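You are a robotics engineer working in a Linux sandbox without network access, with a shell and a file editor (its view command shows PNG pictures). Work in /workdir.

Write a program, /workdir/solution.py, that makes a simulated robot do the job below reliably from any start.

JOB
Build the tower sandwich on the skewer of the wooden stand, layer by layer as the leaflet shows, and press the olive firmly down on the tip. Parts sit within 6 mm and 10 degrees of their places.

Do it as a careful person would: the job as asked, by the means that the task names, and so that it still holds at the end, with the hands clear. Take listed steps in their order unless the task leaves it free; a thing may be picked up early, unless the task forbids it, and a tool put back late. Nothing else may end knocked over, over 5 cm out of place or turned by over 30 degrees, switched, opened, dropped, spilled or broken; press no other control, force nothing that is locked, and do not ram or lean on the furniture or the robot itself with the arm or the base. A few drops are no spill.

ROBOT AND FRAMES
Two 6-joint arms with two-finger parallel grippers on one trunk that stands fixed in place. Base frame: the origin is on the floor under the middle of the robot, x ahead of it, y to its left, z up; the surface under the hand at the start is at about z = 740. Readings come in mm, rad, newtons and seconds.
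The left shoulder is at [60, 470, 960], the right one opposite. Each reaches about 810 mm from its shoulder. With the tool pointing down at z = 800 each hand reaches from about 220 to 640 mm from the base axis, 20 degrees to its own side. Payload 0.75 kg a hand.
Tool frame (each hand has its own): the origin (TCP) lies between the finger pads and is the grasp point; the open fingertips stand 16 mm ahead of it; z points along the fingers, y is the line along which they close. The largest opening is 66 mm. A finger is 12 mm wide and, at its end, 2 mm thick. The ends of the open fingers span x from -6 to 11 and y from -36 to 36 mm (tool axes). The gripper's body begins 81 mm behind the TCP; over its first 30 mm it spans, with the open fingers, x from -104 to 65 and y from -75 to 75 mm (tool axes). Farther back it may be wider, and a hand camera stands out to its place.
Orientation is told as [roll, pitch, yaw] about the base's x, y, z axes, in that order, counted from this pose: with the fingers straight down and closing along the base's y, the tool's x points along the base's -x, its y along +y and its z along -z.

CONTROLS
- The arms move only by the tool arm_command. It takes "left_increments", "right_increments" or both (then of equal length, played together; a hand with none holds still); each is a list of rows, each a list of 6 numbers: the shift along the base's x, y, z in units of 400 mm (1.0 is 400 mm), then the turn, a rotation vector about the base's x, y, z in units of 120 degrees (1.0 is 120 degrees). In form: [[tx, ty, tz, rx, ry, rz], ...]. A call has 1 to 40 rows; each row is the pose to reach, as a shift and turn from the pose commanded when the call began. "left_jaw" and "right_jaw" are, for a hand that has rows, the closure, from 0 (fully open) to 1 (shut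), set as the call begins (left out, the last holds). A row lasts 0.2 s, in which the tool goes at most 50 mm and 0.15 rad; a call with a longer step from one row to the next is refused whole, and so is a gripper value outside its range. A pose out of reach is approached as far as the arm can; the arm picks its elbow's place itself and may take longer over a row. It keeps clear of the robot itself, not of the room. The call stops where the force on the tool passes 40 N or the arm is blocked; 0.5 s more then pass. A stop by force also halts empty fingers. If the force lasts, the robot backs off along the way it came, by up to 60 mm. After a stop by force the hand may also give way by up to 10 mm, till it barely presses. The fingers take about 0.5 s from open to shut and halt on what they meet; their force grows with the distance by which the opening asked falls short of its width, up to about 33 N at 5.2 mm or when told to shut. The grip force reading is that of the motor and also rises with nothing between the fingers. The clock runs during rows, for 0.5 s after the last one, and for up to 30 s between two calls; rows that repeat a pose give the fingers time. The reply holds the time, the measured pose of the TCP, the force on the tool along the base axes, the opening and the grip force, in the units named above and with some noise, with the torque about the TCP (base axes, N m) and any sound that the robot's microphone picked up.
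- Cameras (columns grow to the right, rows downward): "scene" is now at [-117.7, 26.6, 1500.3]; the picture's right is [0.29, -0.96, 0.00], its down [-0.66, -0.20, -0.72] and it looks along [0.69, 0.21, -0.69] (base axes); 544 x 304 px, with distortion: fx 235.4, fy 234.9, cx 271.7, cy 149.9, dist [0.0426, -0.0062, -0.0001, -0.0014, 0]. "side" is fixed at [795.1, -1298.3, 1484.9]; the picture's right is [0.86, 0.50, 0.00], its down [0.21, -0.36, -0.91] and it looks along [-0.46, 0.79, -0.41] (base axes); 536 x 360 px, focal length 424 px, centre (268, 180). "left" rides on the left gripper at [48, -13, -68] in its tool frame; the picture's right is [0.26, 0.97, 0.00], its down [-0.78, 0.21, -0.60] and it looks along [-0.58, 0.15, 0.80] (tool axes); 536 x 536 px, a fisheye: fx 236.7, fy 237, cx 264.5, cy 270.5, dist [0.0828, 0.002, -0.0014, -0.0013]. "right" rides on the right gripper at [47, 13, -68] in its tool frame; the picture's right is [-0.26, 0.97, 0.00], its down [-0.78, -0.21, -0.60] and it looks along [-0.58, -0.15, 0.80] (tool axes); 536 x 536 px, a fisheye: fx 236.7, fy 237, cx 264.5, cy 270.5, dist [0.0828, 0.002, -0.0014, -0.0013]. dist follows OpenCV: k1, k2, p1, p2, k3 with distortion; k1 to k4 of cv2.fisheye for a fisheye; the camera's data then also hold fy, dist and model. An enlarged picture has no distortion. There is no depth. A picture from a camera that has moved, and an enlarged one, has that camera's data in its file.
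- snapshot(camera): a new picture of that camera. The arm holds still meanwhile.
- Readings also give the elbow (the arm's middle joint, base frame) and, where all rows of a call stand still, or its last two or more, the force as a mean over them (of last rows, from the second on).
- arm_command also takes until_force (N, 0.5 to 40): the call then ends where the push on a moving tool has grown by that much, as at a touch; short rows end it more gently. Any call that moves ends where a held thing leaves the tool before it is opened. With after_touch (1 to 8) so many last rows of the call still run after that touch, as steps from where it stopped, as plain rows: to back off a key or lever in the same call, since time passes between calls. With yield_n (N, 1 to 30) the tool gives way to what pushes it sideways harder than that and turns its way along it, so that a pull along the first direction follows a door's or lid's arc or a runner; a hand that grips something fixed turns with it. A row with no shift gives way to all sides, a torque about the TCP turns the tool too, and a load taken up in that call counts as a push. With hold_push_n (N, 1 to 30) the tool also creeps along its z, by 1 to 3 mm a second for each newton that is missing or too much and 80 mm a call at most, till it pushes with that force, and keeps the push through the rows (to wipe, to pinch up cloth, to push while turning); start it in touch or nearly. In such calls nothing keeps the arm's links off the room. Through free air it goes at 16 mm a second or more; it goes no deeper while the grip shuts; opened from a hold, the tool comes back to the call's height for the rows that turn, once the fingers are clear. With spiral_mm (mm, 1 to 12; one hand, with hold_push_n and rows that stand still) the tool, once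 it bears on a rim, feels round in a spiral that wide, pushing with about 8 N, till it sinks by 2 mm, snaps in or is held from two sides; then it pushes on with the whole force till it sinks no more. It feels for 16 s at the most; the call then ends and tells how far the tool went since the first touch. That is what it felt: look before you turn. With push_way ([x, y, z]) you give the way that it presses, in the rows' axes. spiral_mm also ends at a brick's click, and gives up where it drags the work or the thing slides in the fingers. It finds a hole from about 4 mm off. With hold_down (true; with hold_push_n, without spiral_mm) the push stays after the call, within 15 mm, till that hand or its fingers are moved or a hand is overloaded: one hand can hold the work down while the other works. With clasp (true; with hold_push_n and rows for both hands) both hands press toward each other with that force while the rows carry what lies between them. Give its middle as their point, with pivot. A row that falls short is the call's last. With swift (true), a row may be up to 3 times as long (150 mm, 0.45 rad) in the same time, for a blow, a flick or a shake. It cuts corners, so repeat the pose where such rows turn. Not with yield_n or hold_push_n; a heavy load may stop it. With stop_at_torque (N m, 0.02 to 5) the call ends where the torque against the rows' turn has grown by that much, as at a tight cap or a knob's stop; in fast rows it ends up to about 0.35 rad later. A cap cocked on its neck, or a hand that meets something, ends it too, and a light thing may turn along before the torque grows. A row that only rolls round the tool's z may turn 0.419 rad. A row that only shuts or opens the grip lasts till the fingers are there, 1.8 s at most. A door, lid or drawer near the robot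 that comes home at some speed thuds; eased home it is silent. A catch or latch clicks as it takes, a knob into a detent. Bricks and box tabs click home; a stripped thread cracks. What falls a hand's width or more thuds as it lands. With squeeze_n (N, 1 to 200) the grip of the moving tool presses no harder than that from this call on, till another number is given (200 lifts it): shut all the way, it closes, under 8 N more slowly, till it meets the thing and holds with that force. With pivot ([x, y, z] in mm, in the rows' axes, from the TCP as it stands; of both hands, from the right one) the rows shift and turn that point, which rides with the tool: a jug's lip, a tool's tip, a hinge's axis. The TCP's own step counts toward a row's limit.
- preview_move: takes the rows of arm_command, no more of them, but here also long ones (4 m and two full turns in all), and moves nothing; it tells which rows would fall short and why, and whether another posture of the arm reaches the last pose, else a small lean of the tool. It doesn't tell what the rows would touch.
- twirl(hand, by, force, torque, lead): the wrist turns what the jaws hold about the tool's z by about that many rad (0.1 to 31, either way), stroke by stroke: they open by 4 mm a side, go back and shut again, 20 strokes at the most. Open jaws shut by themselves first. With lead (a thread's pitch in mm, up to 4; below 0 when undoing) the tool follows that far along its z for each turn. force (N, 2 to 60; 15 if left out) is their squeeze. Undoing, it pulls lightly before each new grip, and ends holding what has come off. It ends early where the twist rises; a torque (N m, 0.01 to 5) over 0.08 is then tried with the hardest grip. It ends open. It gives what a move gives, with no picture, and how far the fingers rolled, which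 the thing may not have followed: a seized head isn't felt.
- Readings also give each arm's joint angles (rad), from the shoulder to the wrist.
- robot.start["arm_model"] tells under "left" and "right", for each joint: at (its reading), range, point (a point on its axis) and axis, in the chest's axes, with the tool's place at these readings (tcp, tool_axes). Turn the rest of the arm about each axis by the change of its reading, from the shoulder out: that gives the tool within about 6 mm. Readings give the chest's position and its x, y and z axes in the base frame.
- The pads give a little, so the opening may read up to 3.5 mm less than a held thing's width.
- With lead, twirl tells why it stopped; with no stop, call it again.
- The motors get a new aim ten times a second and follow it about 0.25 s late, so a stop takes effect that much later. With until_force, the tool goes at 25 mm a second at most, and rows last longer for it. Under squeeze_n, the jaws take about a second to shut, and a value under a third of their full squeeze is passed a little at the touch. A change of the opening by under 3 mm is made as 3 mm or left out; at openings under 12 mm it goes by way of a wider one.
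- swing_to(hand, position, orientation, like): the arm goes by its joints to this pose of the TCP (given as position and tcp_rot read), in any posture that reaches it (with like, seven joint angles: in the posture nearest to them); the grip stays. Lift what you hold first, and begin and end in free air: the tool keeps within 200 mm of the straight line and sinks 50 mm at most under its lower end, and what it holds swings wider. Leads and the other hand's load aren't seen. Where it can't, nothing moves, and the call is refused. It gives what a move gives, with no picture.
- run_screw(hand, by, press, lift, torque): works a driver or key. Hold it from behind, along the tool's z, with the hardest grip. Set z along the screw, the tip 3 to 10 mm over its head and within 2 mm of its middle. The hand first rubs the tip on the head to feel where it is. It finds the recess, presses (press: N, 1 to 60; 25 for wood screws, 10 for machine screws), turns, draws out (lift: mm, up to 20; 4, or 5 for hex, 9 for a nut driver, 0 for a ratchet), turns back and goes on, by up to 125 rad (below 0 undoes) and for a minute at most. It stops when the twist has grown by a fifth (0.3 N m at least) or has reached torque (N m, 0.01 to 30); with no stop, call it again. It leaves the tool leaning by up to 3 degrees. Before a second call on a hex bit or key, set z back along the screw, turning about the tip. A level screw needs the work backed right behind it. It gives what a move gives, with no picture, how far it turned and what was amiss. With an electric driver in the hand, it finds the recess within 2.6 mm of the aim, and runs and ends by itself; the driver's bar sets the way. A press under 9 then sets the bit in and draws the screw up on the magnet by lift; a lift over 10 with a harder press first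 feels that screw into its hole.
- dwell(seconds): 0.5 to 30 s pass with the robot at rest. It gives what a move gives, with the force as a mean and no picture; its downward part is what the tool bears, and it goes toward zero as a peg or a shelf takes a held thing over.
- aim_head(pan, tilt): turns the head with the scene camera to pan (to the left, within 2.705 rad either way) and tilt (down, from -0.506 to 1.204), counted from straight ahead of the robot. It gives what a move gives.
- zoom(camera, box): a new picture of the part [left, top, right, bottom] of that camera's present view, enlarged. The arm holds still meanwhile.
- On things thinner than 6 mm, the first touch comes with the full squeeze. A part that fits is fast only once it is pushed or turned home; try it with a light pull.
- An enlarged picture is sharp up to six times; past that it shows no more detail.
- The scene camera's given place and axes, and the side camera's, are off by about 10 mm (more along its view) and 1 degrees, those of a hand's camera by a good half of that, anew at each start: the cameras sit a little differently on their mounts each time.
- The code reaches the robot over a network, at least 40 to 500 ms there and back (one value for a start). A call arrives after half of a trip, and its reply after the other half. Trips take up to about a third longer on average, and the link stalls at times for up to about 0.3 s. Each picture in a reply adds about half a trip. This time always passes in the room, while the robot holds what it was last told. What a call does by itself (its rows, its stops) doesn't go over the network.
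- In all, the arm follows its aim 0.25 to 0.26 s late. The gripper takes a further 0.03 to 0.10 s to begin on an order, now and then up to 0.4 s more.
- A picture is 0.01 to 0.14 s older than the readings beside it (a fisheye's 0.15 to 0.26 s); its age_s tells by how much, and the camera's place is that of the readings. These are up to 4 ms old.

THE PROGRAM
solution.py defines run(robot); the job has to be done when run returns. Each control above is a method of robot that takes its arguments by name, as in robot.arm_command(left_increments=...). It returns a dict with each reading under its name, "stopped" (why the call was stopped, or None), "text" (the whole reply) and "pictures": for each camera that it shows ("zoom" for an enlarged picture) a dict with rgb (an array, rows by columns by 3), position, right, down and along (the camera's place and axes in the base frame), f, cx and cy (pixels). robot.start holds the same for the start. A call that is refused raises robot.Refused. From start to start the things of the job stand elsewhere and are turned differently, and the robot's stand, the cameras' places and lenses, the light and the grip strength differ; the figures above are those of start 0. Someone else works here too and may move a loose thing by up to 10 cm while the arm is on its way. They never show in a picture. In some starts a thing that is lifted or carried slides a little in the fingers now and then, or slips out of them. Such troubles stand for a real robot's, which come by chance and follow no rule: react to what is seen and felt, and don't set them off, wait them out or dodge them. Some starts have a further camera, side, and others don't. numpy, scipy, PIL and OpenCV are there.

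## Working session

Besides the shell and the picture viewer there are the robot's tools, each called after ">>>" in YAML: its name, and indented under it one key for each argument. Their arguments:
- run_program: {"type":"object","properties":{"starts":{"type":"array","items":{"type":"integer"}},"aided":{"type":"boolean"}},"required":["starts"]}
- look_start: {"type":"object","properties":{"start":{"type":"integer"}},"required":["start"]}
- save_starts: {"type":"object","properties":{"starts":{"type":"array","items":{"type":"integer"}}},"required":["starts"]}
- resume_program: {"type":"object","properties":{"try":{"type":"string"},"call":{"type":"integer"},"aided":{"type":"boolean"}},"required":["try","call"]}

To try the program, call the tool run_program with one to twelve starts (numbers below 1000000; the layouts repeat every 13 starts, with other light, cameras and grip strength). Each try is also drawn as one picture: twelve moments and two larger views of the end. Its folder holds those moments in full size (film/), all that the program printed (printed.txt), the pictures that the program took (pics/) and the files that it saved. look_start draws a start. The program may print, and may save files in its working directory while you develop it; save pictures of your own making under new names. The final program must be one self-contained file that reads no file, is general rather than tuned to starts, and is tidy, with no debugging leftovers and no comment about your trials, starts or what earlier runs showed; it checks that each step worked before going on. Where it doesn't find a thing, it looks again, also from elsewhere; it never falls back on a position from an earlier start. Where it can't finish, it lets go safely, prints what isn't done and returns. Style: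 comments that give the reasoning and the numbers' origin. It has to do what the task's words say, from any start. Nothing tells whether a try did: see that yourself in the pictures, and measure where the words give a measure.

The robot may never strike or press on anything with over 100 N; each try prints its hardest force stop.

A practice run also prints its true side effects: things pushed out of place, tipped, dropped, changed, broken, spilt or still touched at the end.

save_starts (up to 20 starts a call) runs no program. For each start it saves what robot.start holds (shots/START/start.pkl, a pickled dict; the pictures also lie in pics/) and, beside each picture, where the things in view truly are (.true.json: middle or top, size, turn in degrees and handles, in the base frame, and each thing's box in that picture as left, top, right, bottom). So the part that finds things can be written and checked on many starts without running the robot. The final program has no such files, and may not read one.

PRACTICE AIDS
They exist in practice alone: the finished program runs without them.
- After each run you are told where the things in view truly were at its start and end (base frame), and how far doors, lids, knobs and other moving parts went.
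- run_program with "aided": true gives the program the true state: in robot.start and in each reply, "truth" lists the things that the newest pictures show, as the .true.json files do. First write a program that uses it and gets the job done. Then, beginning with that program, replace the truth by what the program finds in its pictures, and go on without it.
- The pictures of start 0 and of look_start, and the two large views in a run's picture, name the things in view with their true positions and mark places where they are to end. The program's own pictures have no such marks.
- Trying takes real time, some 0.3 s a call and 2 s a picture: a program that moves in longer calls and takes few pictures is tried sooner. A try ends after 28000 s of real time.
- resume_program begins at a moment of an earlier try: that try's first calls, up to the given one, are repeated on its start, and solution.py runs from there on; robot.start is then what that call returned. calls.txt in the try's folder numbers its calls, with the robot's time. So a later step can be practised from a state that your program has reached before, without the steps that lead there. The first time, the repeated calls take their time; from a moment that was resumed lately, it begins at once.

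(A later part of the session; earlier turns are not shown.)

```bash
cd /workdir; cat dev/parts/p4_arm.py dev/parts/p5_calib.py
```

```text
# ---------------------------------------------------------------- moving

WIDEST = 66  # the fingers' largest opening

# An obstacle: an upright prism from the floor to `top`, with rounded corners.
Box = namedtuple("Box", "x y yaw half_x half_y corner top")


def post(x, y, radius, top):
    return Box(x, y, 0, radius, radius, radius, top)


# What the arms refuse to enter of the robot's own body: its base plate and two pillars.
BODY = [Box(0, 0, 0, 200, 900, 0, 828), post(60, 470, 115, 1000), post(60, -470, 115, 1000)]


def box_around(piece):
    kind, top = piece.kind, piece.surface[:, 2].max()
    if piece.tilt > 0.15:
        reach = np.linalg.norm((piece.surface - piece.middle)[:, :2], axis=1).max()
        return post(*piece.middle[:2], reach, top)
    yaw = np.arctan2(piece.frame[1, 0], piece.frame[0, 0])
    return Box(*piece.middle[:2], yaw, kind.width / 2, kind.width / 2, kind.corner, top)


def sideways(boxes, points):
    """Level distance of each point from each box (last axis); negative inside."""
    x, y, yaw, half_x, half_y, corner, _ = np.array(boxes).T
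    dx, dy = points[..., 0, None] - x, points[..., 1, None] - y
    a = np.abs(dx * np.cos(yaw) + dy * np.sin(yaw)) - half_x + corner
    b = np.abs(dy * np.cos(yaw) - dx * np.sin(yaw)) - half_y + corner
    return np.hypot(np.maximum(a, 0), np.maximum(b, 0)) + np.minimum(np.maximum(a, b), 0) - corner


def clearance(boxes, centres, radii, table=True):
    """Least gap between a set of balls (or each of a stack of sets) and the boxes or table."""
    side, above = sideways(boxes, centres), centres[..., 2, None] - np.array(boxes)[:, 6]
    apart = np.where((side > 0) & (above > 0), np.hypot(side, above), np.maximum(side, above))
    floor = centres[..., 2] - TABLE_Z if table else np.inf
    return (np.minimum(apart.min(axis=-1), floor) - radii).min(axis=-1)


# The hand as the other hand's camera shows it, in the tool frame. A finger is a wedge; each
# section gives z, its span along x, and its span outward from the fingertip's inner face.
FINGER = [(14.7, -2.5, 8, 0, 2), (8, -5.5, 9.5, 0.7, 5.5), (0, -9, 11, 1.5, 9),
          (-12, -14, 13.5, 2.5, 15), (-30, -23, 18, 4, 24), (-50, -31, 28, 6, 29),
          (-68, -24, 20, 6, 29)]
# Balls (x, y, z, radius) of the left hand: rail, hand camera, wrist, and the block on its back.
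PALM = ([(-3, y, -88, 24) for y in range(-57, 58, 19)] + [(53, -13, -82, 13), (30, -8, -85, 10)]
        + [(-15, 0, -118, 30), (-15, 0, -155, 32), (0, 0, -195, 35)]
        + [(-55, 0, -122, 16)] + [(-90, y, -114, 23) for y in (-12, 0, 12)])


@cache
def hand_balls(sign, opening):
    """Balls (x, y, z, radius in the tool frame) that fill the hand; sign is +1 for the left."""
    balls = [(x, sign * y, z, radius) for x, y, z, radius in PALM]
    for z, back, front, inner, outer in FINGER:
        radius = (outer - inner) / 2
        balls += [(x, side * (opening / 2 + inner + radius), z, radius)
                  for x in (back + radius, front - radius) for side in (-1, 1)]
    return np.array(balls, float)


class Link:
    """The robot, and its latest readings."""

    def __init__(self, robot):
        self.robot, self.readings = robot, robot.start
        self.tints = {name: tint_of(data["rgb"]) for name, data in robot.start["pictures"].items()}

    def command(self, name, **arguments):
        try:
            self.readings = getattr(self.robot, name)(**arguments)
        except self.robot.Refused as refusal:
            raise Trouble(f"the robot refused {name}: {refusal}") from refusal
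        return self.readings["stopped"]

    def picture(self, camera, box=None):
        if box is None:
            data = self.robot.snapshot(camera=camera)["pictures"][camera]
        else:
            data = self.robot.zoom(camera=camera, box=[int(v) for v in box])["pictures"]["zoom"]
        return Picture(data, self.tints[camera])


class Arm:
    """One arm. Poses handed in and out are true ones, as far as the calibration knows."""

    # The unknown errors and their likely sizes: six joints' zeros, sag of the four loaded
    # joints (rad per m of lever), height of the arm's foot, the camera's place and aim.
    SPREAD = np.array([0.02, 0.02, 0.02, 0.05, 0.05, 0.05, 0.015, 0.015, 0.05, 0.05, 1.5,
                       5, 5, 5, 0.012, 0.012, 0.012])
    LONGEST_ROW = np.array([49, 0.145])  # the robot allows 50 mm and 0.15 rad
    STRIDE = np.array([36, 0.12])  # per row, on long moves
    # By so much, at the least, friction lets each joint stay behind its aim.
    FRICTION = np.array([0.002, 0.016, 0.005, 0.002, 0.003, 0.002])

    def __init__(self, link, side):
        self.link, self.side, self.sign = link, side, 1 if side == "left" else -1
        start = link.robot.start
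        self.chain = Chain(start["arm_model"][side], np.array(start["chest position"]))
        self.errors = np.zeros(len(self.SPREAD))
        self.lead = np.zeros(6)  # how far each joint's aim is ahead of it
        self.lens = Picture(start["pictures"][side], link.tints[side])
        self.mount = np.linalg.inv(self.read) @ self.lens.given
        self.held = None  # the piece in the fingers, with its pose in the tool frame

    def reading(self, name):
        return self.link.readings[f"{self.side}_{name}"]

    @property
    def read(self):
        rotation = Rotation.from_euler("xyz", self.reading("tcp_rot")).as_matrix()
        return pose(rotation @ TOOL_DOWN, self.reading("position"))

    @property
    def angles(self):
        """The joints' own readings are coarser than the tool's, so they only tell the posture."""
        coarse, fine = self.chain.from_readings(self.reading("joint angles")), self.chain.inverse(self.read)
        return fine if np.abs(fine - coarse).max() < 0.05 else coarse

    @property
    def tool(self):
        return self.correction(self.angles, self.errors) @ self.read

    def joint_errors(self, angles, errors):
        return errors[:6] + np.r_[0, errors[6:10], 0] * self.chain.levers(angles)

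    def correction(self, angles, errors):
        """Takes a pose that is read at these angles to the true one."""
        true = self.chain.forward(angles + self.joint_errors(angles, errors))
        true[..., 2, 3] += errors[10]
        return true @ np.linalg.inv(self.chain.forward(angles))

    @staticmethod
    def mount_error(errors):
        return pose(from_rotvec(errors[14:17]), errors[11:14])

    @property
    def camera(self):
        """The hand camera's true pose in the tool frame."""
        return self.mount @ self.mount_error(self.errors)

    def angles_for(self, tool):
        """The angles to be read when the tool is truly at this pose (or stack of poses)."""
        true = self.chain.inverse(pose(np.eye(3), -self.errors[10] * UP) @ tool)
        return true - self.joint_errors(true - self.errors[:6], self.errors)

    def slack(self, angles):
        """How far the posture is from the joints' stops, a straight elbow and a straight wrist."""
        low = np.maximum(self.chain.low + 0.03, [-1.9, 0, 0.38, -2.8, 0.2, -2.9])
        high = np.minimum(self.chain.high - 0.05, [1.9, 2.3, 2.6, 2.8, 2.1, 2.9])
        return np.nan_to_num(np.minimum(angles - low, high - angles), nan=-1).min(axis=-1)

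    def clearance(self, boxes, angles, opening=None, table=True):
        """Least gap of hand and forearm from the boxes at these angles (or stack). With no
        opening given, the hand is taken as it is, with what it holds."""
        balls = hand_balls(self.sign, round(opening or self.reading("width")))
        if self.held and not opening:
            balls = np.vstack([balls, [*self.held.middle, 0.6 * self.held.kind.width]])
        tool, joints, _ = self.chain.links(angles + self.joint_errors(angles, self.errors))
        share = np.linspace(0, 1, 9)[:, None]
        forearm = joints[..., 2, None, :] * (1 - share) + joints[..., 4, None, :] * share
        centres = np.concatenate([place(tool, balls[:, :3]), forearm], axis=-2) + self.errors[10] * UP
        return clearance(boxes, centres, np.r_[balls[:, 3], [45] * len(share)], table)

    def follow(self, path, rest=3, opening=None, **options):
        """Move through these angles, a row each, then rest so that the soft joints settle.

        The rows are reckoned from where the tool has got to, which cancels its sag. A joint that
        turns back has its aim carried across the friction at once. Returns why it stopped, if so.
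        """
        path = np.array([self.angles, *path])
        start, aims = self.chain.forward(path[0] + self.lead), []
        for before, after in zip(path, path[1:]):
            self.lead = np.clip(self.lead + 10 * (after - before), -self.FRICTION, self.FRICTION)
            last = aims[-1] if aims else start
            step = gap(last, self.chain.forward(after + self.lead))
            parts = int(np.max(np.linalg.norm(step.reshape(2, 3), axis=1) / self.LONGEST_ROW)) + 1
            aims += [nudged(last, step * (part + 1) / parts) for part in range(parts)]
        aims += [aims[-1] if aims else start] * rest
        if opening is not None:
            options[f"{self.side}_jaw"] = float(np.clip(1 - opening / WIDEST, 0, 1))
        while aims:
            steps = [gap(start, aim) for aim in aims[:40]]
            # A row's turn is told from the call's start, and must stay below half a circle.
            count = next((i for i, s in enumerate(steps) if np.linalg.norm(s[3:]) > 2.9), 40)
            rows = np.array(steps[:count]) / ([400] * 3 + [np.radians(120)] * 3)
            stopped = self.link.command("arm_command", **options,
                                        **{f"{self.side}_increments": rows.tolist()})
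            if stopped:
                return stopped
            start, aims = aims[len(rows) - 1], aims[len(rows):]
        return None

    def line(self, start, end, stride):
        """Angles along a straight line between two poses."""
        step = gap(start, end)
        size = max(np.linalg.norm(step[:3]) / stride, np.linalg.norm(step[3:]) / self.STRIDE[1])
        shares = np.linspace(0, 1, int(size) + 2)[1:]
        return self.angles_for(np.array([nudged(start, step * share) for share in shares]))

    def glide(self, target, stride=15, **options):
        """Go straight to a near pose."""
        path = self.line(self.tool, target, stride)
        if self.slack(path).min() < min(self.slack(self.angles), 0) - 0.1:
            raise Trouble(f"the {self.side} arm can't reach that far")
        self.arrive(target, self.follow(path, **options))

    def arrive(self, target, stopped):
        """Check a move. The soft joints end up to 15 mm off; more than 30 means it fell short."""
        if stopped:
            raise Trouble(f"the {self.side} arm {stopped}")
        if np.linalg.norm(gap(target, self.tool)[:3]) > 30:
            raise Trouble(f"the {self.side} arm fell short of its aim")

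    def settle(self, target, level=1.0, height=1.5, **options):
        """Go straight to a near pose, and correct what the joints' friction leaves over."""
        for _ in range(4):
            self.glide(target, **options)
            off = gap(target, self.tool)
            if np.linalg.norm(off[:2]) < level and abs(off[2]) < height:
                return
        if np.linalg.norm(off[:2]) > level + 2 or abs(off[2]) > height + 4:
            raise Trouble(f"the {self.side} arm doesn't get to its aim")

    def sweep(self, start, end, fineness=1):
        """Angles along an even move of all joints, a row's stride apart."""
        shares = np.linspace(0, 1, 9)[:, None]
        tools = self.chain.forward(start + (end - start) * shares)
        shift = np.linalg.norm(np.diff(tools[:, :3, 3], axis=0), axis=1).max()
        twist = np.linalg.norm(np.diff(tools[:, :3, :3], axis=0), axis=(1, 2)).max() / np.sqrt(2)
        rows = max(8 * shift / self.STRIDE[0], 8 * twist / self.STRIDE[1],
                   np.abs(end - start).max() / 0.15)
        return start + (end - start) * np.linspace(0, 1, int(rows * fineness) + 2)[1:, None]

    def route(self, goal, boxes, margin):
        """Corner postures of a short way to the goal that keeps a margin from the boxes."""
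        start = self.angles
        ends = self.clearance(boxes, np.array([start, goal]))
        body = min(self.clearance(BODY, np.array([start, goal]), table=False).min() - 1, 5)

        def free(a, b):
            angles = self.sweep(a, b, 2)
            tips = self.chain.forward(angles)[:, :3, 3]
            # The ends may be closer to things than the margin, which builds up from there.
            needed = np.min([np.linalg.norm(tips - self.chain.forward(end)[:3, 3], axis=1) * 0.25
                             + room - 1 for end, room in zip((start, goal), ends)], axis=0)
            return (np.all(self.clearance(boxes, angles) >= np.minimum(needed, margin))
                    and self.clearance(BODY, angles, table=False).min() >= body)

        def detours(angles):
            tool = self.chain.forward(angles)
            inward = np.r_[unit((self.chain.shoulder - tool[:3, 3])[:2]), 0]
            found = self.chain.inverse(np.array([
                shifted(tool, up * UP + back * inward) for up in (0, 40, 90, 160, 240, 340)
                for back in (0, 60, 140, 240)]))
            return [angles] + list(found[1:][self.slack(found[1:]) > 0])

        firsts = [via for via in detours(start) if via is start or free(start, via)]
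        lasts = [via for via in detours(goal) if via is goal or free(via, goal)]
        weights = np.array([3, 3, 2, 0.5, 1, 0.3])  # roughly, how far each joint moves the hand
        ways = sorted(([start, a, b, goal] for a in firsts for b in lasts), key=lambda way:
                      np.linalg.norm(np.diff(way, axis=0) * weights, axis=1).sum())
        for way in ways:
            if free(way[1], way[2]):
                return way
        raise Trouble(f"the {self.side} arm finds no free way")

    def travel(self, target, boxes, margin=20, **options):
        """Go to a far pose, round the boxes."""
        goal = self.angles_for(target)
        if self.slack(goal) < -0.02:
            raise Trouble(f"the {self.side} arm can't reach that pose")
        for _ in range(3):
            way, path = self.route(goal, boxes, margin), []
            for a, b in zip(way, way[1:]):
                if a is not b:  # a repeated pose keeps the trailing arm from cutting the corner
                    path += path[-1:] + list(self.sweep(a, b))
            stopped = self.follow(path, **options)
            if stopped or np.linalg.norm(gap(target, self.tool)[:3]) < 30:
                break
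            # A call ends at a row that is out of reach: draw the hand in a little and go on.
            self.follow([self.angles + [0, 0.1, 0.15, 0, 0, 0]], rest=0)
        self.arrive(target, stopped)

    def look(self, point=None, radius=0):
        """A picture from the hand; enlarged round a ball if one is given."""
        box = None
        if point is not None:
            self.lens.frame = self.tool @ self.camera
            middle = self.lens.project(point)[0]
            half = 250 * np.arctan2(radius, np.linalg.norm(point - self.lens.frame[:3, 3]))
            half = np.clip(half, 45, 200)  # a box of 90 px is the sharp limit of six times
            middle = np.clip(middle, half, self.lens.size - half)
            box = np.r_[middle - half, middle + half]
        picture = self.link.picture(self.side, box)
        picture.angles = self.angles
        self.relocate(picture)
        return picture

    def relocate(self, picture):
        picture.frame = (self.correction(picture.angles, self.errors) @ picture.given
                         @ self.mount_error(self.errors))


# ---------------------------------------------------------------- calibration

SCENE_SPREAD = np.array([12, 12, 12, 0.02, 0.02, 0.02])  # the scene camera's likely error


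def top_of(piece):
    return mouth_of(piece.kind, piece.frame, piece.middle + UP)


def viewpoints(arm, marks, boxes, count):
    """Clear postures, as unlike each other as may be, from which many holes can be seen."""
    draw = np.random.default_rng(0).uniform
    spots = np.c_[draw(260, 640, 2500), draw(-430, 600, 2500), draw(850, 1080, 2500)]
    heading = np.arctan2(*(spots - arm.chain.shoulder).T[1::-1])
    tools = pose(leaning(heading + draw(-1.5, 1.5, 2500), draw(-0.3, 0.85, 2500)), spots)
    angles = arm.angles_for(tools)
    usable = arm.slack(angles) > 0.1
    tools, angles = tools[usable], angles[usable]
    in_tool = place(np.linalg.inv(tools), marks) - arm.mount[:3, 3]
    in_view = angle_between(in_tool, arm.mount[:3, 2]) < 0.95
    # The fingers hide what lies to the sides, ahead of the line to their tips.
    in_view &= (np.abs(in_tool[..., 1]) < 0.25 * np.linalg.norm(in_tool, axis=-1)) | (
        in_tool[..., 0] > -0.4 * in_tool[..., 2])
    seen = np.sum(in_view & (np.linalg.norm(in_tool, axis=-1) < 420), axis=1)
    seen[arm.clearance(boxes, angles) < 55] = 0  # the readings may be 30 mm off as yet
    good = np.flatnonzero(seen >= min(6, np.sort(seen)[-4 * count]))
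    features = np.c_[angles[good] * [1.5, 2, 2, 1, 1.5, 0.7], tools[good, 2, 3] / 150]
    chosen = [np.argmax(seen[good])]
    while len(chosen) < count:
        apart = np.linalg.norm(features[:, None] - features[chosen], axis=2)
        chosen.append(np.argmax(apart.min(axis=1)))
    tour, here = [], arm.angles
    while chosen:
        nearest = min(chosen, key=lambda i: np.abs(angles[good[i]] - here).sum())
        chosen.remove(nearest)
        tour.append(tools[good[nearest]])
        here = angles[good[nearest]]
    return tour


def match_holes(picture, blobs, pieces, marks, search):
    """Pairs (blob, mark). With `search`, the camera's aim may be far off and is found first."""
    if not blobs:
        return []
    rays = picture.rays(np.array([blob.hole for blob in blobs]))
    wanted = unit(marks - picture.frame[:3, 3])
    alike = np.array([[blob.colour_cost(piece.kind) < 12 for piece in pieces] for blob in blobs])
    turns, gate = [np.eye(3)], 0.012
    if search:
        near = alike & (angle_between(rays[:, None], wanted) < 0.25)
        turns += [from_rotvec(np.cross(rays[i], wanted[j])) for i, j in np.argwhere(near)]
        gate = 0.08
    tables = [np.where(alike, angle_between((rays @ r.T)[:, None], wanted), 9) for r in turns]
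    best = min(tables, key=lambda table: np.minimum(table.min(axis=1), gate).sum())
    return [(blobs[i], j) for i, j in enumerate(best.argmin(axis=1))
            if best[i, j] < gate and best[:, j].argmin() == i]


def calibrate(arms, views, mosaic, pieces):
    """Fit the arms' errors so that all pictures agree on where the pieces' holes are.

    `views` holds each arm's pictures. Returns the scene camera's error, and for each arm
    how many sightings agree with the result.
    """
    first_marks = np.array([top_of(piece) for piece in pieces])
    level = np.array([piece.tilt < 0.05 for piece in pieces])
    scene_rays = mosaic.bearings(np.array([piece.blob.hole for piece in pieces]))
    holes = {id(p): [b for b in find_blobs(p, least=110) if b.area < 7000 and b.hole is not None
                     and p.shows(b.hole[None], 15)[0]] for group in views for p in group}
    spread = np.r_[Arm.SPREAD, Arm.SPREAD, SCENE_SPREAD, [20, 20, 8] * len(pieces)]
    size = len(Arm.SPREAD)

    def unpack(x):
        x = x * spread
        return (x[:2 * size].reshape(2, size), x[2 * size:2 * size + 6],
                first_marks + x[2 * size + 6:].reshape(-1, 3))

    def misses(x):
        errors, scene, marks = unpack(x)
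        # A hole's middle is found to a quarter of a fisheye's pixel, or 1 mrad.
        groups = []
        for arm, own, (angles, given, number, mark, rays) in zip(arms, errors, sightings):
            frames = (arm.correction(angles, own) @ given @ arm.mount_error(own))[number]
            local = np.einsum("ni,nij->nj", marks[mark] - frames[:, :3, 3], frames[:, :3, :3])
            groups.append((unit(local) - rays) / 0.001)
        frame = nudged(mosaic.given, scene)
        groups.append((unit((marks - frame[:3, 3]) @ frame[:3, :3]) - scene_rays) / 0.0005)
        # Level pieces lie on the board or the table, whose heights are known.
        return groups + [(marks - first_marks)[level, 2:] / 0.4]

    def residuals(x, trust):
        return np.concatenate([(m * t).ravel() for m, t in zip(misses(x), trust)] + [x])

    x = np.zeros(len(spread))
    for search, scales in ((True, (60, 30, 12)), (True, (20, 8, 4)), (False, (6, 3)),
                           (False, (3, 2.5, 2.5))):
        sightings = []
        for group in views:
            rows = [(number, mark, picture.bearings(blob.hole)[0])
                    for number, picture in enumerate(group) for blob, mark in
                    match_holes(picture, holes[id(picture)], pieces, unpack(x)[2], search)]
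            if len(rows) < 10:
                return np.zeros(6), [0, 0]
            sightings.append((np.array([p.angles for p in group]),
                              np.array([p.given for p in group]), *map(np.array, zip(*rows))))
        for scale in scales:
            trust = [1 / (1 + np.sum(m ** 2, axis=1, keepdims=True) / scale ** 2)
                     for m in misses(x)]
            trust = [t * min(1, 4 / scale) for t in trust]
            x = least_squares(residuals, x, args=(trust,), max_nfev=3).x
        for arm, errors, group in zip(arms, unpack(x)[0], views):
            arm.errors = errors
            for picture in group:
                arm.relocate(picture)
    global DEV; DEV = (unpack(x), misses(x), sightings)  # DEV
    return unpack(x)[1], [np.sum(np.linalg.norm(m, axis=1) < 3) for m in misses(x)[:2]]
```

```bash
cd /workdir; cat dev/parts/p6_table.py dev/parts/p7_grips.py; cat dev/rec.py dev/load.py dev/build.sh dev/e9.py dev/e10.py
```

```text
# ---------------------------------------------------------------- the table

def strongest_edge(grey, picture, origin, heading, offsets, half_length, sweep, height):
    """Search lines on the table, across `heading`, for a fall in brightness along it.

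    Returns the best heading for each offset and the median fall along that line.
    """
    falls = []
    headings = heading + np.arange(-sweep, sweep + 1e-6, 0.005)
    for angle in headings:
        ahead, along = turn(2, angle).T[:2]
        grid = (np.r_[origin[:2], height] + offsets[:, None, None] * ahead
                + np.linspace(-half_length, half_length, 41)[:, None] * along)
        before, after = (picture.sample(picture.project((grid + side * ahead).reshape(-1, 3))
                                        .reshape(len(offsets), -1, 2), grey) for side in (-2, 2))
        falls.append(np.median(before - after, axis=1))
    return headings[np.argmax(falls, axis=0)], np.max(falls, axis=0)


def find_board(mosaic, inside):
    """The board as a box: going out from a point on it, the first long fall in brightness."""
    grey, middle, yaw, halves = mosaic.smooth.mean(axis=2), np.r_[inside[:2], 0], 0.0, []
    white = np.percentile(grey, 90)
    for quarter, half_length in ((0, 250), (1, 110)):
        reach = []
        for heading in (yaw + quarter * np.pi / 2, yaw + quarter * np.pi / 2 + np.pi):
            offsets = np.arange(20.0, 640)
            headings, falls = strongest_edge(grey, mosaic, middle, heading, offsets, half_length,
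                                             0 if reach or quarter else 0.15, BOARD_Z)
            first = np.argmax(falls > min(0.1 * white, 0.7 * falls.max()))
            best = first + np.argmax(falls[first:first + 12])
            reach.append(offsets[best])
            if not quarter and len(reach) == 1:
                yaw = headings[best]
        middle = middle + turn(2, yaw)[:, quarter] * (reach[0] - reach[1]) / 2
        halves.append(sum(reach) / 2)
    return Box(*middle[:2], yaw, *halves, 0, BOARD_Z)


def find_leaflet(mosaic, blobs):
    """The leaflet as boxes, from the tower printed in its middle and its lower edge."""
    towers = [b for b in blobs if b.area > 2500 and b.depth.max() < 45
              and (b.window[0].start < 15 or len(b.mask) > 110)]
    if not towers:
        return []
    tower = max(towers, key=lambda blob: blob.area)
    rim = mosaic.on_level(np.argwhere(tower.mask)[:, ::-1] + tower.corner, TABLE_Z)
    foot = rim[rim[:, 0] < rim[:, 0].min() + 20].mean(axis=0)
    offsets = np.arange(5.0, 70)
    headings, falls = strongest_edge(mosaic.smooth.mean(axis=2), mosaic, foot, np.pi, offsets,
                                     170, 0.5, TABLE_Z)
    yaw = headings[np.argmax(falls)] - np.pi
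    back = turn(2, yaw)[:, 0]
    foot = foot - back * offsets[np.argmax(falls)]
    # A tent card 430 mm wide and 300 mm high whose face leans back by 100 mm: five steps.
    return [Box(*(foot + back * 110)[:2], yaw, 110 - 20 * step, 220, 0, TABLE_Z + 60 * (step + 1))
            for step in range(5)]


def grain_of(mosaic, stand):
    """Heading of the wood's grain: the lines along which the disc's brightness is most even."""
    span = np.arange(-62.0, 63)
    offsets = np.stack(np.meshgrid(span, span), axis=-1).reshape(-1, 2)
    offsets = offsets[np.linalg.norm(offsets, axis=1) < 62]
    pixels = mosaic.project(np.c_[stand + offsets, np.full(len(offsets), PLATE_TOP)])
    skewer = mosaic.project([(*stand, PLATE_TOP), (*stand, TIP_Z)])
    across = unit(skewer[1] - skewer[0])[::-1] * [1, -1]
    wood = np.abs((pixels - skewer[0]) @ across) > 7
    offsets, values = offsets[wood], mosaic.sample(pixels[wood]).mean(axis=1)
    headings, contrasts = np.radians(np.arange(0, 180, 0.5)), []
    for heading in headings:
        line = np.round(offsets @ [-np.sin(heading), np.cos(heading)] / 2).astype(int) + 31
        means = np.bincount(line, values) / np.maximum(np.bincount(line), 1)
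        contrasts.append(np.var(means[line]))
    return headings[np.argmax(contrasts)]


# ---------------------------------------------------------------- hole and tip

def ring(radius, level=0.0, count=32):
    """Points of a circle round the z axis, and their outward directions."""
    outward = turn(2, np.arange(count) * 2 * np.pi / count)[:, :, 0]
    return outward * radius + level * UP, outward


def match_edges(picture, plane, points, outward, weights, reach):
    """The shift along a plane's x and y that lays an outline best on the picture's edges, and
    how well it then fits (0: no better than chance, 1: perfectly).

    Points and directions are in the plane's frame. The outline is wanted on an edge where its
    weight is above zero, and off any edge where it is below.
    """
    pitch = 0.15
    eye = place(np.linalg.inv(plane), picture.frame[None, :3, 3])[0]
    flat = (eye + (points - eye) * eye[2] / (eye[2] - points[:, 2:]))[:, :2]
    low = flat.min(axis=0) - reach
    xs, ys = (np.arange(a, b + 1, pitch) for a, b in zip(low, flat.max(axis=0) + reach))
    grid = np.stack([*np.meshgrid(xs, ys, indexing="ij"), np.zeros((len(xs), len(ys)))], axis=-1)
    pixels = picture.project(place(plane, grid.reshape(-1, 3))).reshape(len(xs), len(ys), 2)
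    shade = np.log(picture.sample(pixels, picture.smooth) + 20)
    slopes = np.stack([ndimage.gaussian_filter(shade, (0.8, 0.8, 0), order=order) / pitch
                       for order in ((1, 0, 0), (0, 1, 0))], axis=-1)
    size = np.round(2 * np.array(reach) / pitch).astype(int) + 1
    scores = np.zeros(size)
    corners = np.round((flat - flat.min(axis=0)) / pitch).astype(int)
    for (i, j), (x, y), weight in zip(corners, unit(outward[:, :2]), weights):
        # Any clear edge counts alike, however strong; edges in the wrong direction are texture.
        across, along = np.moveaxis(np.tanh(np.linalg.norm(
            slopes[i:i + size[0], j:j + size[1]] @ np.float32([[x, -y], [y, x]]), axis=2) / 0.3), 2, 0)
        scores += weight * (across - 0.6 * along * (weight > 0))
    scores = ndimage.gaussian_filter(scores / weights[weights > 0].sum(), 0.7)
    global SC; SC = scores  # DEV
    return np.array(np.unravel_index(scores.argmax(), size)) * pitch - reach, scores.max()


def sight_hole(picture, piece, squash, leeway):
    """A held piece's pose after the place of its hole in a picture, and how clear that is.

    The hole is 8 mm wide, with a chamfer to 10.6 mm that is 1.2 mm deep. Like the whole piece
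    it is squashed by the grip, along the piece's y.
    """
    scale = np.array([1, squash, 1])
    (outer, outward), (inner, _) = ring(5.3 * scale), ring(4 * scale, -1.2)
    frame = piece.frame
    for reach in ((leeway, 4), (1, 1)):  # the second time with the perspective put right
        top = frame @ pose(position=UP * piece.kind.height / 2)
        shift, clarity = match_edges(picture, top, np.r_[outer, inner], np.r_[outward, outward] / scale,
                                     np.ones(2 * len(outer)), reach)
        frame = frame @ pose(position=(*shift, 0))
    return Piece(piece.kind, frame), clarity


def sight_outline(picture, piece, squash, leeway):
    """The same for a piece that shows no hole, after its outline."""
    eye = place(np.linalg.inv(piece.frame), picture.frame[None, :3, 3])[0]
    points = vertices(piece.kind) * [1, squash, 1]
    flat = eye + (points - eye) * eye[2] / (eye[2] - points[:, 2:])
    outward = ring(1)[1]
    rim = flat[np.argmax(flat @ outward.T, axis=0)]
    shift, clarity = match_edges(picture, piece.frame, rim, outward, np.ones(len(rim)), (leeway, 3))
    return Piece(piece.kind, piece.frame @ pose(position=(*shift, 0))), clarity


def sight_swing(picture, piece, squash):
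    """The pose after the piece's swing about the line between the pads, which shows in how far
    the hole's lower end is seen off its upper one; and how clear that is."""
    kind = piece.kind
    depth = kind.height - 2.4
    bottom = piece.frame @ pose(position=-UP * depth / 2)
    points, outward = ring(4 * np.array([1, squash, 1]))
    eye = place(np.linalg.inv(bottom), picture.frame[None, :3, 3])[0]
    far = outward @ unit(eye * [1, 1, 0]) < -0.35  # the upper rim hides the near side
    shift, clarity = match_edges(picture, bottom, points[far], outward[far], np.ones(far.sum()),
                                 (0.3 * depth, 0.3))
    swing = pose(position=UP * depth / 2)
    return Piece(kind, piece.frame @ swing @ pose(turn(1, -shift[0] / depth)) @ np.linalg.inv(swing)), clarity


def sight_tip(picture, near, leeway):
    """The skewer's x and y from a picture taken aslant from above, and how clear that is.

    Chrome mirrors the room, so only its shape tells: a shaft 5 mm thick that narrows over its
    last 8 mm to a flat of 2.2 mm. An outline has calm outside it, unlike the streaks within.
    """
    for reach in (leeway, 1):
        across = unit(np.cross(np.r_[near, 0] - picture.frame[:3, 3], UP))
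        depths = np.tile(np.arange(2.0, 17), 2)[:, None]
        sides = np.repeat([across, -across], len(depths) // 2, axis=0)
        shaft = sides * np.minimum(1.1 + 1.4 * depths / 8, 2.5) - depths * UP
        flat, round_ = ring(1.1, count=16)
        beyond = round_ @ np.cross(UP, across) > 0
        calm, calm_way = np.r_[shaft, flat[beyond]], np.r_[sides, round_[beyond]]
        weights = np.r_[np.ones(len(shaft) + len(flat)), np.full(len(calm), -0.5)]
        shift, clarity = match_edges(picture, pose(position=(*near, TIP_Z)),
                                     np.r_[shaft, flat, calm + 0.8 * calm_way],
                                     np.r_[sides, round_, calm_way], weights, (reach, reach))
        near = near + shift
    return near, clarity


# ---------------------------------------------------------------- choosing a grip

PINCH = np.array([2.7, 0, 10])  # the point between the pads at which a piece's middle is held
FINGERTIP = np.array([[-2.2, 0, 15.7], [7.7, 0, 15.7]])  # the corners of a finger's end
# A lean is the angle between the fingers and a piece's hole; below zero, the hand camera is on the
# upper side. At -0.7 rad it looks down the hole and passes the skewer by 10 mm, while the block on
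# the hand's back is still 19 mm over the board.
BEST_LEAN = -0.7
THREADING_LEANS = (BEST_LEAN, -0.75, -0.66, -0.55, -0.35, -0.87)
CARRYING_LEANS = (-0.55, -0.7, -0.3, 0, 0.3, 0.6, 0.87, 1.0)
HOVER = 45  # the hand looks at a piece from this far over the pose in which it grips it

# A way to grip: `frame` is the piece's pose, turned about its hole to face the hand.
Grip = namedtuple("Grip", "cost arm lean frame")


def hand_on(kind, lean):
    """Tool pose in a piece's frame. The fingertips end 2 mm short of the piece's underside,
    so that they touch neither the board nor the layer below."""
    rotation = leaning(0, lean)
    depth = -((FINGERTIP - PINCH) @ rotation[2]).min()
    return pose(rotation, max(0, depth + 2 - kind.height / 2) * UP - rotation @ PINCH)


def opening_for(kind):
    return min(kind.width + 14, WIDEST)


def raised(tool, height):
    """The pose (or stack) lifted as steeply as the open fingers can pass a piece's sides."""
    closing = tool[..., :3, 1]
    return pose(tool[..., :3, :3], tool[..., :3, 3] + height * unit(UP - closing * closing[..., 2:]))


def path_costs(arm, paths, ground, things, opening):
    """Cost of each of some paths (poses along the second axis); infinite if it can't be run.

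    The fingertips are meant to come near the `ground`, but should keep off the `things`.
    """
    angles = arm.angles_for(paths)
    slack = arm.slack(angles).min(axis=1)
    costs = np.where(slack > 0, 2 * np.maximum(1 - slack / 0.3, 0) ** 2, np.inf)
    usable = np.flatnonzero(slack > 0)
    if len(usable):
        room = arm.clearance(things, angles[usable], opening, table=False).min(axis=1)
        free = (room > 2) & (arm.clearance(ground + BODY, angles[usable], opening).min(axis=1) > 1.2)
        costs[usable] += np.where(free, 5 * np.maximum(1 - room / 12, 0) ** 2, np.inf)
    return costs


def reach_costs(arm, kind, tools, ground, things):
    """Cost of coming down to each of some tool poses with the fingers open."""
    paths = np.stack([raised(tools, height) for height in (0, 12, 27, HOVER)], axis=1)
    return path_costs(arm, paths, ground, things, opening_for(kind))


def grips_on(arm, piece, leans, ground, things):
    """The ways in which an arm can grip a piece where it lies."""
    if is_square(piece.kind):  # by two sides; closing, the jaws turn it by what they are askew
        turns = [(side * np.pi / 2 + skew, 60 * skew ** 2)
                 for side in range(4) for skew in (0, -0.1, 0.1, -0.2, 0.2, -0.3, 0.3)]
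    else:
        turns = [(heading, 0) for heading in np.radians(np.arange(0, 360, 7.5))]
    ends = [piece.frame]
    if piece.tilt > 1 and piece.kind is not OLIVE:  # on its side, either end may come up
        ends.append(piece.frame @ pose(turn(0, np.pi)))
    frames = np.array([end @ pose(turn(2, heading)) for end in ends for heading, _ in turns])
    handicaps = np.array([handicap for _ in ends for _, handicap in turns])
    # With the jaws closing aslant, one finger would push the piece along the board.
    handicaps = handicaps + 10 * frames[:, 2, 1] ** 2
    grips = []
    for lean in leans:
        costs = reach_costs(arm, piece.kind, frames @ hand_on(piece.kind, lean), ground, things)
        costs += handicaps + 4 * abs(lean - BEST_LEAN)
        grips += [Grip(cost, arm, lean, frame) for cost, frame in zip(costs, frames) if cost < np.inf]
    return grips


# ---- DEV recorder
import pickle, traceback, time, os
np.set_printoptions(precision=2, suppress=True, linewidth=200)
class Rec:
    def __init__(s, robot):
        s._r = robot; s.start = robot.start; s.Refused = robot.Refused; s.log = []; s.t = Counter(); s.states = []; s.base = 0
    def __getattr__(s, name):
        def f(**kw):
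            t = time.time(); r = getattr(s._r, name)(**kw); s.t[name] += time.time() - t
            c = {k: v for k, v in r.items()}
            if c.get("pictures"):
                c["pictures"] = {k: dict(v, rgb=cv2.imencode(".png", v["rgb"])[1]) for k, v in c["pictures"].items()}
            s.log.append((name, kw, c))
            if r.get("stopped"): note("  [%s stopped: %s]" % (name, r["stopped"]))
            for k in r:
                if "out of reach" in k: note("  [short: %s]" % str(r[k])[:150])
            for l in r["text"].split("\n"):
                if "sound" in l or "hear" in l: note("  [%s]" % l)
            return r
        return f
def snap(job):
    t = job.table
    REC.states.append(dict(call=len(REC.log) + REC.base, scene=job.scene_error, arms=[(a.errors, a.lead, a.held and (a.held.kind.name, a.held.frame)) for a in job.arms],
        stand=t.stand, grain=t.grain, board=tuple(t.board), leaflet=[tuple(b) for b in t.leaflet], layers=len(t.layers), pieces=[(p.kind.name, p.frame) for p in t.pieces]))
def restore(job, st):
    kinds = {k.name: k for k in RECIPE}; t = job.table
    job.scene_error = st["scene"]
    for a, (e, l, h) in zip(job.arms, st["arms"]): a.errors, a.lead, a.held = e, l, h and Piece(kinds[h[0]], h[1])
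    t.stand, t.grain, t.board, t.leaflet = st["stand"], st["grain"], Box(*st["board"]), [Box(*b) for b in st["leaflet"]]
    t.layers = RECIPE[:st["layers"]]; t.pieces = [Piece(kinds[n], f) for n, f in st["pieces"]]
def resumed(robot, run, call):
    d = pickle.load(open("/workdir/runs/%s/state.pkl" % run, "rb")); now = robot.start
    robot.start = d["start"]; robot.base = call; job = Job(robot); job.link.readings = now
    restore(job, [s for s in d["states"] if s["call"] <= call][-1])
    return job
_run = run
def run(robot):
    global REC
    REC = r = Rec(robot); t = time.time()
    try: _run(r)
    except Exception: traceback.print_exc(file=__import__("sys").stdout)
    finally:
        pickle.dump(dict(start=r.start, log=r.log, base=r.base), open("rec.pkl", "wb")); pickle.dump(dict(start=r.start, states=r.states), open("state.pkl", "wb"))
        print("real %.0f s" % (time.time() - t), {k: round(v) for k, v in r.t.items()}, "cpu %.0f" % time.process_time())
def note(*a):
    with open("log.txt", "a") as f: print("%4d" % (len(REC.log) + REC.base), *a, file=f)
import glob,pickle,sys,json,os,time
_src=''.join(open(f).read() for f in sorted(glob.glob('/workdir/dev/parts/p*.py')))
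open('/tmp/joined.py','w').write(_src)
exec(compile(_src,'/tmp/joined.py','exec'))
np.set_printoptions(precision=2,suppress=True,linewidth=220)
def save(img,name='m'): cv2.imwrite(f'/workdir/dev/out/{name}.png',np.clip(img,0,255).astype(np.uint8)[...,::-1] if img.ndim==3 else np.clip(img,0,255).astype(np.uint8))
def truth(s):
    seen={}
    for f in glob.glob(f'/workdir/shots/{s%13}/pics/*.true.json'):
        for t in json.load(open(f))['things']: seen[(t['name'],tuple(t['centre']))]=t
    return list(seen.values())
class Replay:
    """serves the recorded replies in order"""
    class Refused(Exception): pass
    def __init__(s,run):
        d=pickle.load(open(f'/workdir/runs/{run}/rec.pkl','rb')); s.start=d['start']; s.log=d['log']; s.i=0; s.base=d.get('base',0)
    def reply(s,i):
        r=dict(s.log[i][2])
        if r.get('pictures'): r['pictures']={k:dict(v,rgb=cv2.imdecode(v['rgb'],1)) for k,v in r['pictures'].items()}
        return r
    def __getattr__(s,name):
        def f(**kw):
            if s.i>=len(s.log): raise EOFError
            assert s.log[s.i][0]==name,(s.i,s.log[s.i][0],name)
            s.i+=1; return s.reply(s.i-1)
        return f
_r=open('/workdir/dev/rec.py').read(); exec(_r[_r.index('def restore'):_r.index('def resumed')])
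def snap(job): pass
def offline(run,call):
    """job in the state saved at or before a call; .pic(i) gives the calibrated picture of call i, .mosaic(i) the overview that starts at call i"""
    rp=Replay(run); job=Job(rp); job.rp=rp; st=pickle.load(open(f'/workdir/runs/{run}/state.pkl','rb'))['states']
    restore(job,([s for s in st if s['call']<=call] or st[:1])[-1])
    def at(i):
        j=i-1-rp.base
        while j>=0 and rp.log[j][0] in('zoom','snapshot'): j-=1
        job.link.readings=rp.reply(j) if j>=0 else rp.start
    def pic(i):
        at(i); cam=rp.log[i-1-rp.base][1]['camera']; P=Picture(list(rp.reply(i-1-rp.base)['pictures'].values())[0],job.link.tints[cam])
        if cam!='scene': arm=job.arms[cam=='right']; P.angles=arm.angles; arm.relocate(P)
        return P
    def mosaic(i):
        m=stitch(pic(i),[pic(i+k) for k in range(1,7)]); m.frame=nudged(m.given,job.scene_error); return m
    job.at,job.pic,job.mosaic=at,pic,mosaic; at(call)
    return job
def sheet(ims,cols,size,name='m'):
    ims=[cv2.resize(np.asarray(i,np.float32),(size,size),interpolation=cv2.INTER_AREA) for i in ims]
    ims+=[ims[0]*0]*(-len(ims)%cols)
    save(np.vstack([np.hstack(ims[i:i+cols]) for i in range(0,len(ims),cols)]),name)
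def poly(im,px,c): cv2.polylines(im,[(px*16).astype(np.int32)],True,c,1,cv2.LINE_8,4)
def note(*a): print(*a)
NAMES={'large toast square':LARGE_TOAST,'medium toast square':MEDIUM_TOAST,'small toast square':SMALL_TOAST,'chicken patty':PATTY,'cheddar square':CHEDDAR,'tomato round':TOMATO,'omelette square':OMELETTE,'sausage round':SAUSAGE,'cucumber round':CUCUMBER}
def from_truth(s):
    class R: start=pickle.load(open(f'/workdir/shots/{s}/start.pkl','rb')); Refused=Exception
    job=Job(R)
    for t in truth(s):
        if 'stand' in t['name']: job.table.stand=np.array(t['centre'][:2]); job.table.grain=np.radians(t['yaw'])
        elif t['name'] in NAMES: job.table.pieces.append(Piece(NAMES[t['name']],upright(*t['centre'],np.radians(t['yaw']))))
    job.table.board=Box(457,90,0,159,438,0,BOARD_Z)
    return job
#!/bin/bash
# build.sh [experiment.py] : dev build with recorder;  build.sh final : clean build
cd /workdir
if [ "$1" = final ]; then cat dev/parts/p*.py | grep -v '# DEV$' > solution.py
else cat dev/parts/p*.py $1 dev/rec.py > solution.py; fi
python3 -m py_compile solution.py

def watch(job, other, point, side):
    # put the other hand's camera level with a point, some way off
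    best=None
    for az in np.radians(np.arange(-180,180,10)):
        for dist in (170,220,280):
            for lean in (0.6,0.8,1.0,1.2):
                rot=leaning(az,lean); eye=point-dist*turn(2,az)[:,0]+UP*side
                T=pose(rot,eye-rot@other.camera[:3,3]); a=other.angles_for(T)
                if other.slack(a)>0.1 and other.clearance(job.table.boxes(),a)>45 and T[1,3]<point[1]-60:
                    c=dist+100*abs(lean-0.9)+abs(T[1,3]-point[1]+150)
                    if best is None or c<best[0]: best=(c,T)
    other.travel(best[1],job.table.boxes())
def run(robot):
    job=Job(robot); job.prepare(); job.survey(); T=job.table; arm,other=job.arms
    piece=[p for p in T.pieces if p.kind is OLIVE][0]
    T.layers=[]; note(str(piece))
    grip=min(grips_on(arm,piece,[-0.55,-0.7,-0.35],[T.board],T.things(piece)),key=lambda g:g.cost); note(grip.lean,grip.cost,np.degrees(heading_of(grip.frame)))
    job.take(piece,grip); job.measure_held(arm)
    top=PLATE_TOP; 
    Table.stack_top=property(lambda s: TIP_Z-17)
    cost,heading=job.threading(arm,OLIVE,np.linalg.inv(arm.held.frame))
    arm.travel(upright(*T.stand,TIP_Z+85,heading)@np.linalg.inv(arm.held.frame),T.boxes())
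    watch(job,other,np.r_[T.stand,TIP_Z],0)
    other.look((arm.tool@arm.held.frame)[:3,3],20)
    tool_at=job.aim(arm); snap(job)
    pickle.dump((tool_at(0)),open('tool0.pkl','wb'))
    tip=np.r_[T.stand,TIP_Z]
    other.look(tip,30)
    for depth in (0,4,8,12,16):
        arm.glide(tool_at(TIP_Z+OLIVE.height/2-depth),stride=3)
        note(depth,gap(tool_at(TIP_Z+OLIVE.height/2-depth),arm.tool)[:3],arm.reading('force'),arm.reading('width'))
        other.look(tip,30)

def run(robot):
    job=resumed(robot,'013_start3',97); T=job.table; arm,other=job.arms; tip=np.r_[T.stand,TIP_Z]
    def depth(): return TIP_Z+OLIVE.height/2-(arm.tool@arm.held.frame)[2,3]
    note('depth',depth())
    for sq,push in ((5,4),(5,8),(12,8),(12,12),(12,16),(20,20),(20,26)):
        st=arm.follow([],rest=10,opening=0,squeeze_n=sq,hold_push_n=push,push_way=[0,0,-1])
        note(sq,push,'depth %.1f'%depth(),(arm.tool@arm.held.frame)[:2,3]-T.stand,arm.reading('force'),arm.reading('width'),arm.reading('gripper_force'))
        if push==4: note(job.link.readings['text'])
        other.look(tip,30)
    job.let_go(arm); other.look(tip,30); arm.look(tip,30)
```

View /workdir/start0/pics/000_scene.png

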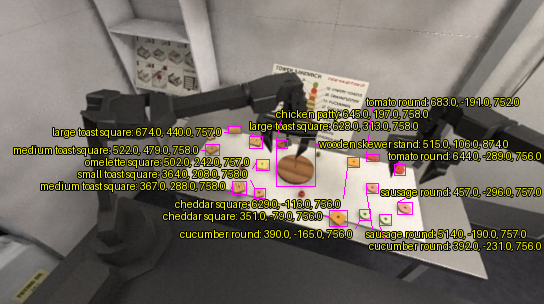

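```bash
cd /workdir; cat runs/014_start3/log.txt | head -60; cat runs/013_start3/log.txt | tail -30; ls runs/014_start3 runs/014_start3/pics | head -40; ls dev/out; nproc; free -g
```

```text
  97 depth 12.371740854157338
  98 5 4 depth 12.6 [ 1.84 -0.48] [2.3, -5.5, 11.0] 17.5 6.4
  98 clock: 185.2
left_position: [439.6, 88.4, 1004.5]
left_tcp_rot: [0.024, 0.709, -3.131]
left_force: [2.3, -5.5, 11.0]
left_mean force: [2.05, -4.67, 8.76]
left_moment: [0.26, 0.11, 0.28]
left_width: 17.5
left_gripper_force: 6.4
left_joint angles: [0.988, 0.354, 0.0, 1.433, -0.681, 1.016, -1.885]
left_elbow: [147.7, 335.9, 1221.0]
right_position: [443.3, 7.4, 963.1]
right_tcp_rot: [-0.021, -0.752, 1.452]
right_force: [-1.4, -2.1, 1.3]
right_mean force: [-1.84, -2.12, 1.91]
right_moment: [-0.12, 0.09, 0.1]
right_width: 66.0
right_gripper_force: 0.2
right_joint angles: [0.757, 0.553, 0.0, 1.269, 0.632, 0.791, -1.018]
right_elbow: [212.0, -327.0, 1184.1]
left joints allow a turn about the tool's z of: [1.047, -4.887]
chest position: [-0.2, 0.0, 960.1]
chest axes: [[1.0, 0.0, 0.0001], [0.0, 1.0, 0.0], [-0.0001, 0.0, 1.0]]
head pan, tilt: [0.0, 0.892]
 100 5 8 depth 19.1 [ 1.14 -0.  ] [2.2, -3.7, 9.4] 17.5 6.3
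 102 12 8 depth 23.0 [ 1.39 -0.31] [1.1, -4.0, 12.2] 16.0 11.4
 104   [arm_command stopped: stopped in row 9 (left hand): the held thing left the tool; the commanded pose is now the measured one]
 104 12 12 depth 46.0 [-0.69 -0.1 ] [-3.3, 5.2, -3.4] 5.0 11.9
 106 12 16 depth 62.8 [ 3.33 -0.16] [1.3, -2.7, 11.9] 5.0 12.8
 108 20 20 depth 77.2 [ 6.75 -0.42] [2.0, -2.0, 17.4] 4.8 24.6
 110 20 26 depth 105.7 [11.07 -0.37] [1.8, 1.1, 23.1] 3.0 24.3
  13 table [444.37  75.24] 87.0 19 []
  63 table [448.76  93.09] 87.5 19 []
  63 agreeing 69 64 [457.76  92.64   0.01 159.   438.5    0.   752.  ] [[761.26 194.73   0.01 110.   220.     0.   800.  ]]
  63 [ 2.49  2.39  4.81  7.92  9.42 -2.74  1.79 -1.83 10.95 -2.69 -0.88 -1.65  0.69 10.7  -5.44 -0.46 -0.19]
  63 [ -4.89  -1.74   0.42  29.12 -10.04  23.71  -3.59  -1.16  -7.96  13.3   -0.09  -2.1   -1.3   -2.77  -8.69  11.05  11.9 ]
  70 table [448.75  93.1 ] 87.5 19 []
  70 olive at (580, 76, 765)
  70 -0.7 0.2805542517582125 109.79482408030299
  72   locate [2.14 0.26 0.04] [-0. -0.  1.] 0.17
  72     both [ 2.12  0.21 -0.12] [-0. -0.  1.] 0.19
  74   at grip [ 0.43  0.42  0.5  -0.24 -0.07 -0.12]
  77   held [ 0.25 -0.15] 0.75 swing -0.0 0.00 width 17.5 5.8
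  83   tip [ 0.55 -0.65] 0.63 heading -180 cost 0.0
  85   held [-0.8  -0.15] 0.69 swing -0.0 0.00 width 17.5 5.7
  88 0 [0.62 0.28 0.52] [0.7, -1.8, 6.4] 17.5
  90 4 [-0.57 -0.02 -1.47] [1.6, -3.8, 5.4] 17.5
  92 8 [ 0.03 -0.02  0.63] [-1.5, 2.5, 2.7] 17.5
  94 12 [0.85 0.07 0.66] [3.7, -6.8, 8.8] 17.5
  96 16 [1.14 0.17 3.46] [3.9, -7.8, 10.7] 17.5
runs/014_start3:
calls.txt
film
film.png
log.txt
pics
printed.txt
rec.pkl
solution.py
state.pkl

runs/014_start3/pics:
121_zoom.json
121_zoom.png
123_zoom.json
123_zoom.png
125_zoom.json
125_zoom.png
128_zoom.json
128_zoom.png
130_zoom.json
130_zoom.png
132_zoom.json
132_zoom.png
134_zoom.json
134_zoom.png
137_zoom.json
137_zoom.png
140_zoom.json
140_zoom.png
141_zoom.json
141_zoom.png
all_left.png
all_left2.png
all_scene.png
h.png
m.png
s0_left.png
s0_right.png
s0_scene.png
s0_side.png
2
               total        used        free      shared  buff/cache   available
Mem:               3           0           3           0           0           3
Swap:              0           0           0
```

```bash
cd /workdir; ls runs/002_start0/pics runs/003_start0/pics | head -60; cat dev/pics.py; cat runs/014_start3/printed.txt; python3 dev/pics.py 014_start3 5 300 99 101 103 105 107 109 111 114 115
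```

```text
runs/002_start0/pics:
000_left.json
000_left.png
000_right.json
000_right.png
000_scene.json
000_scene.png
000_side.json
000_side.png
002_zoom.json
002_zoom.png
003_zoom.json
003_zoom.png
004_zoom.json
004_zoom.png
005_zoom.json
005_zoom.png
006_left.json
006_left.png

runs/003_start0/pics:
000_left.json
000_left.png
000_right.json
000_right.png
000_scene.json
000_scene.png
000_side.json
000_side.png
# pics.py run cols size call call ... : sheet of the pictures of these calls
exec(open('/workdir/dev/load.py').read())
rp=Replay(sys.argv[1]); ims=[]; size=int(sys.argv[3])
calls=[c for a in sys.argv[4:] for c in (range(int(a.split('-')[0]),int(a.split('-')[1])+1) if '-' in a else [int(a)])]
for c in calls:
    r=rp.reply(c-1-rp.base)
    if r.get('pictures'):
        im=list(r['pictures'].values())[0]['rgb']; h,w=im.shape[:2]; k=max(h,w); o=np.zeros((k,k,3),np.uint8); o[:h,:w]=im
        o=cv2.resize(o,(size,size),interpolation=cv2.INTER_AREA); cv2.putText(o,str(c),(2,14),0,0.5,(0,0,255),2); ims.append(o)
sheet(ims,int(sys.argv[2]),size)
real 23 s {'arm_command': 15, 'zoom': 8} cpu 1
```

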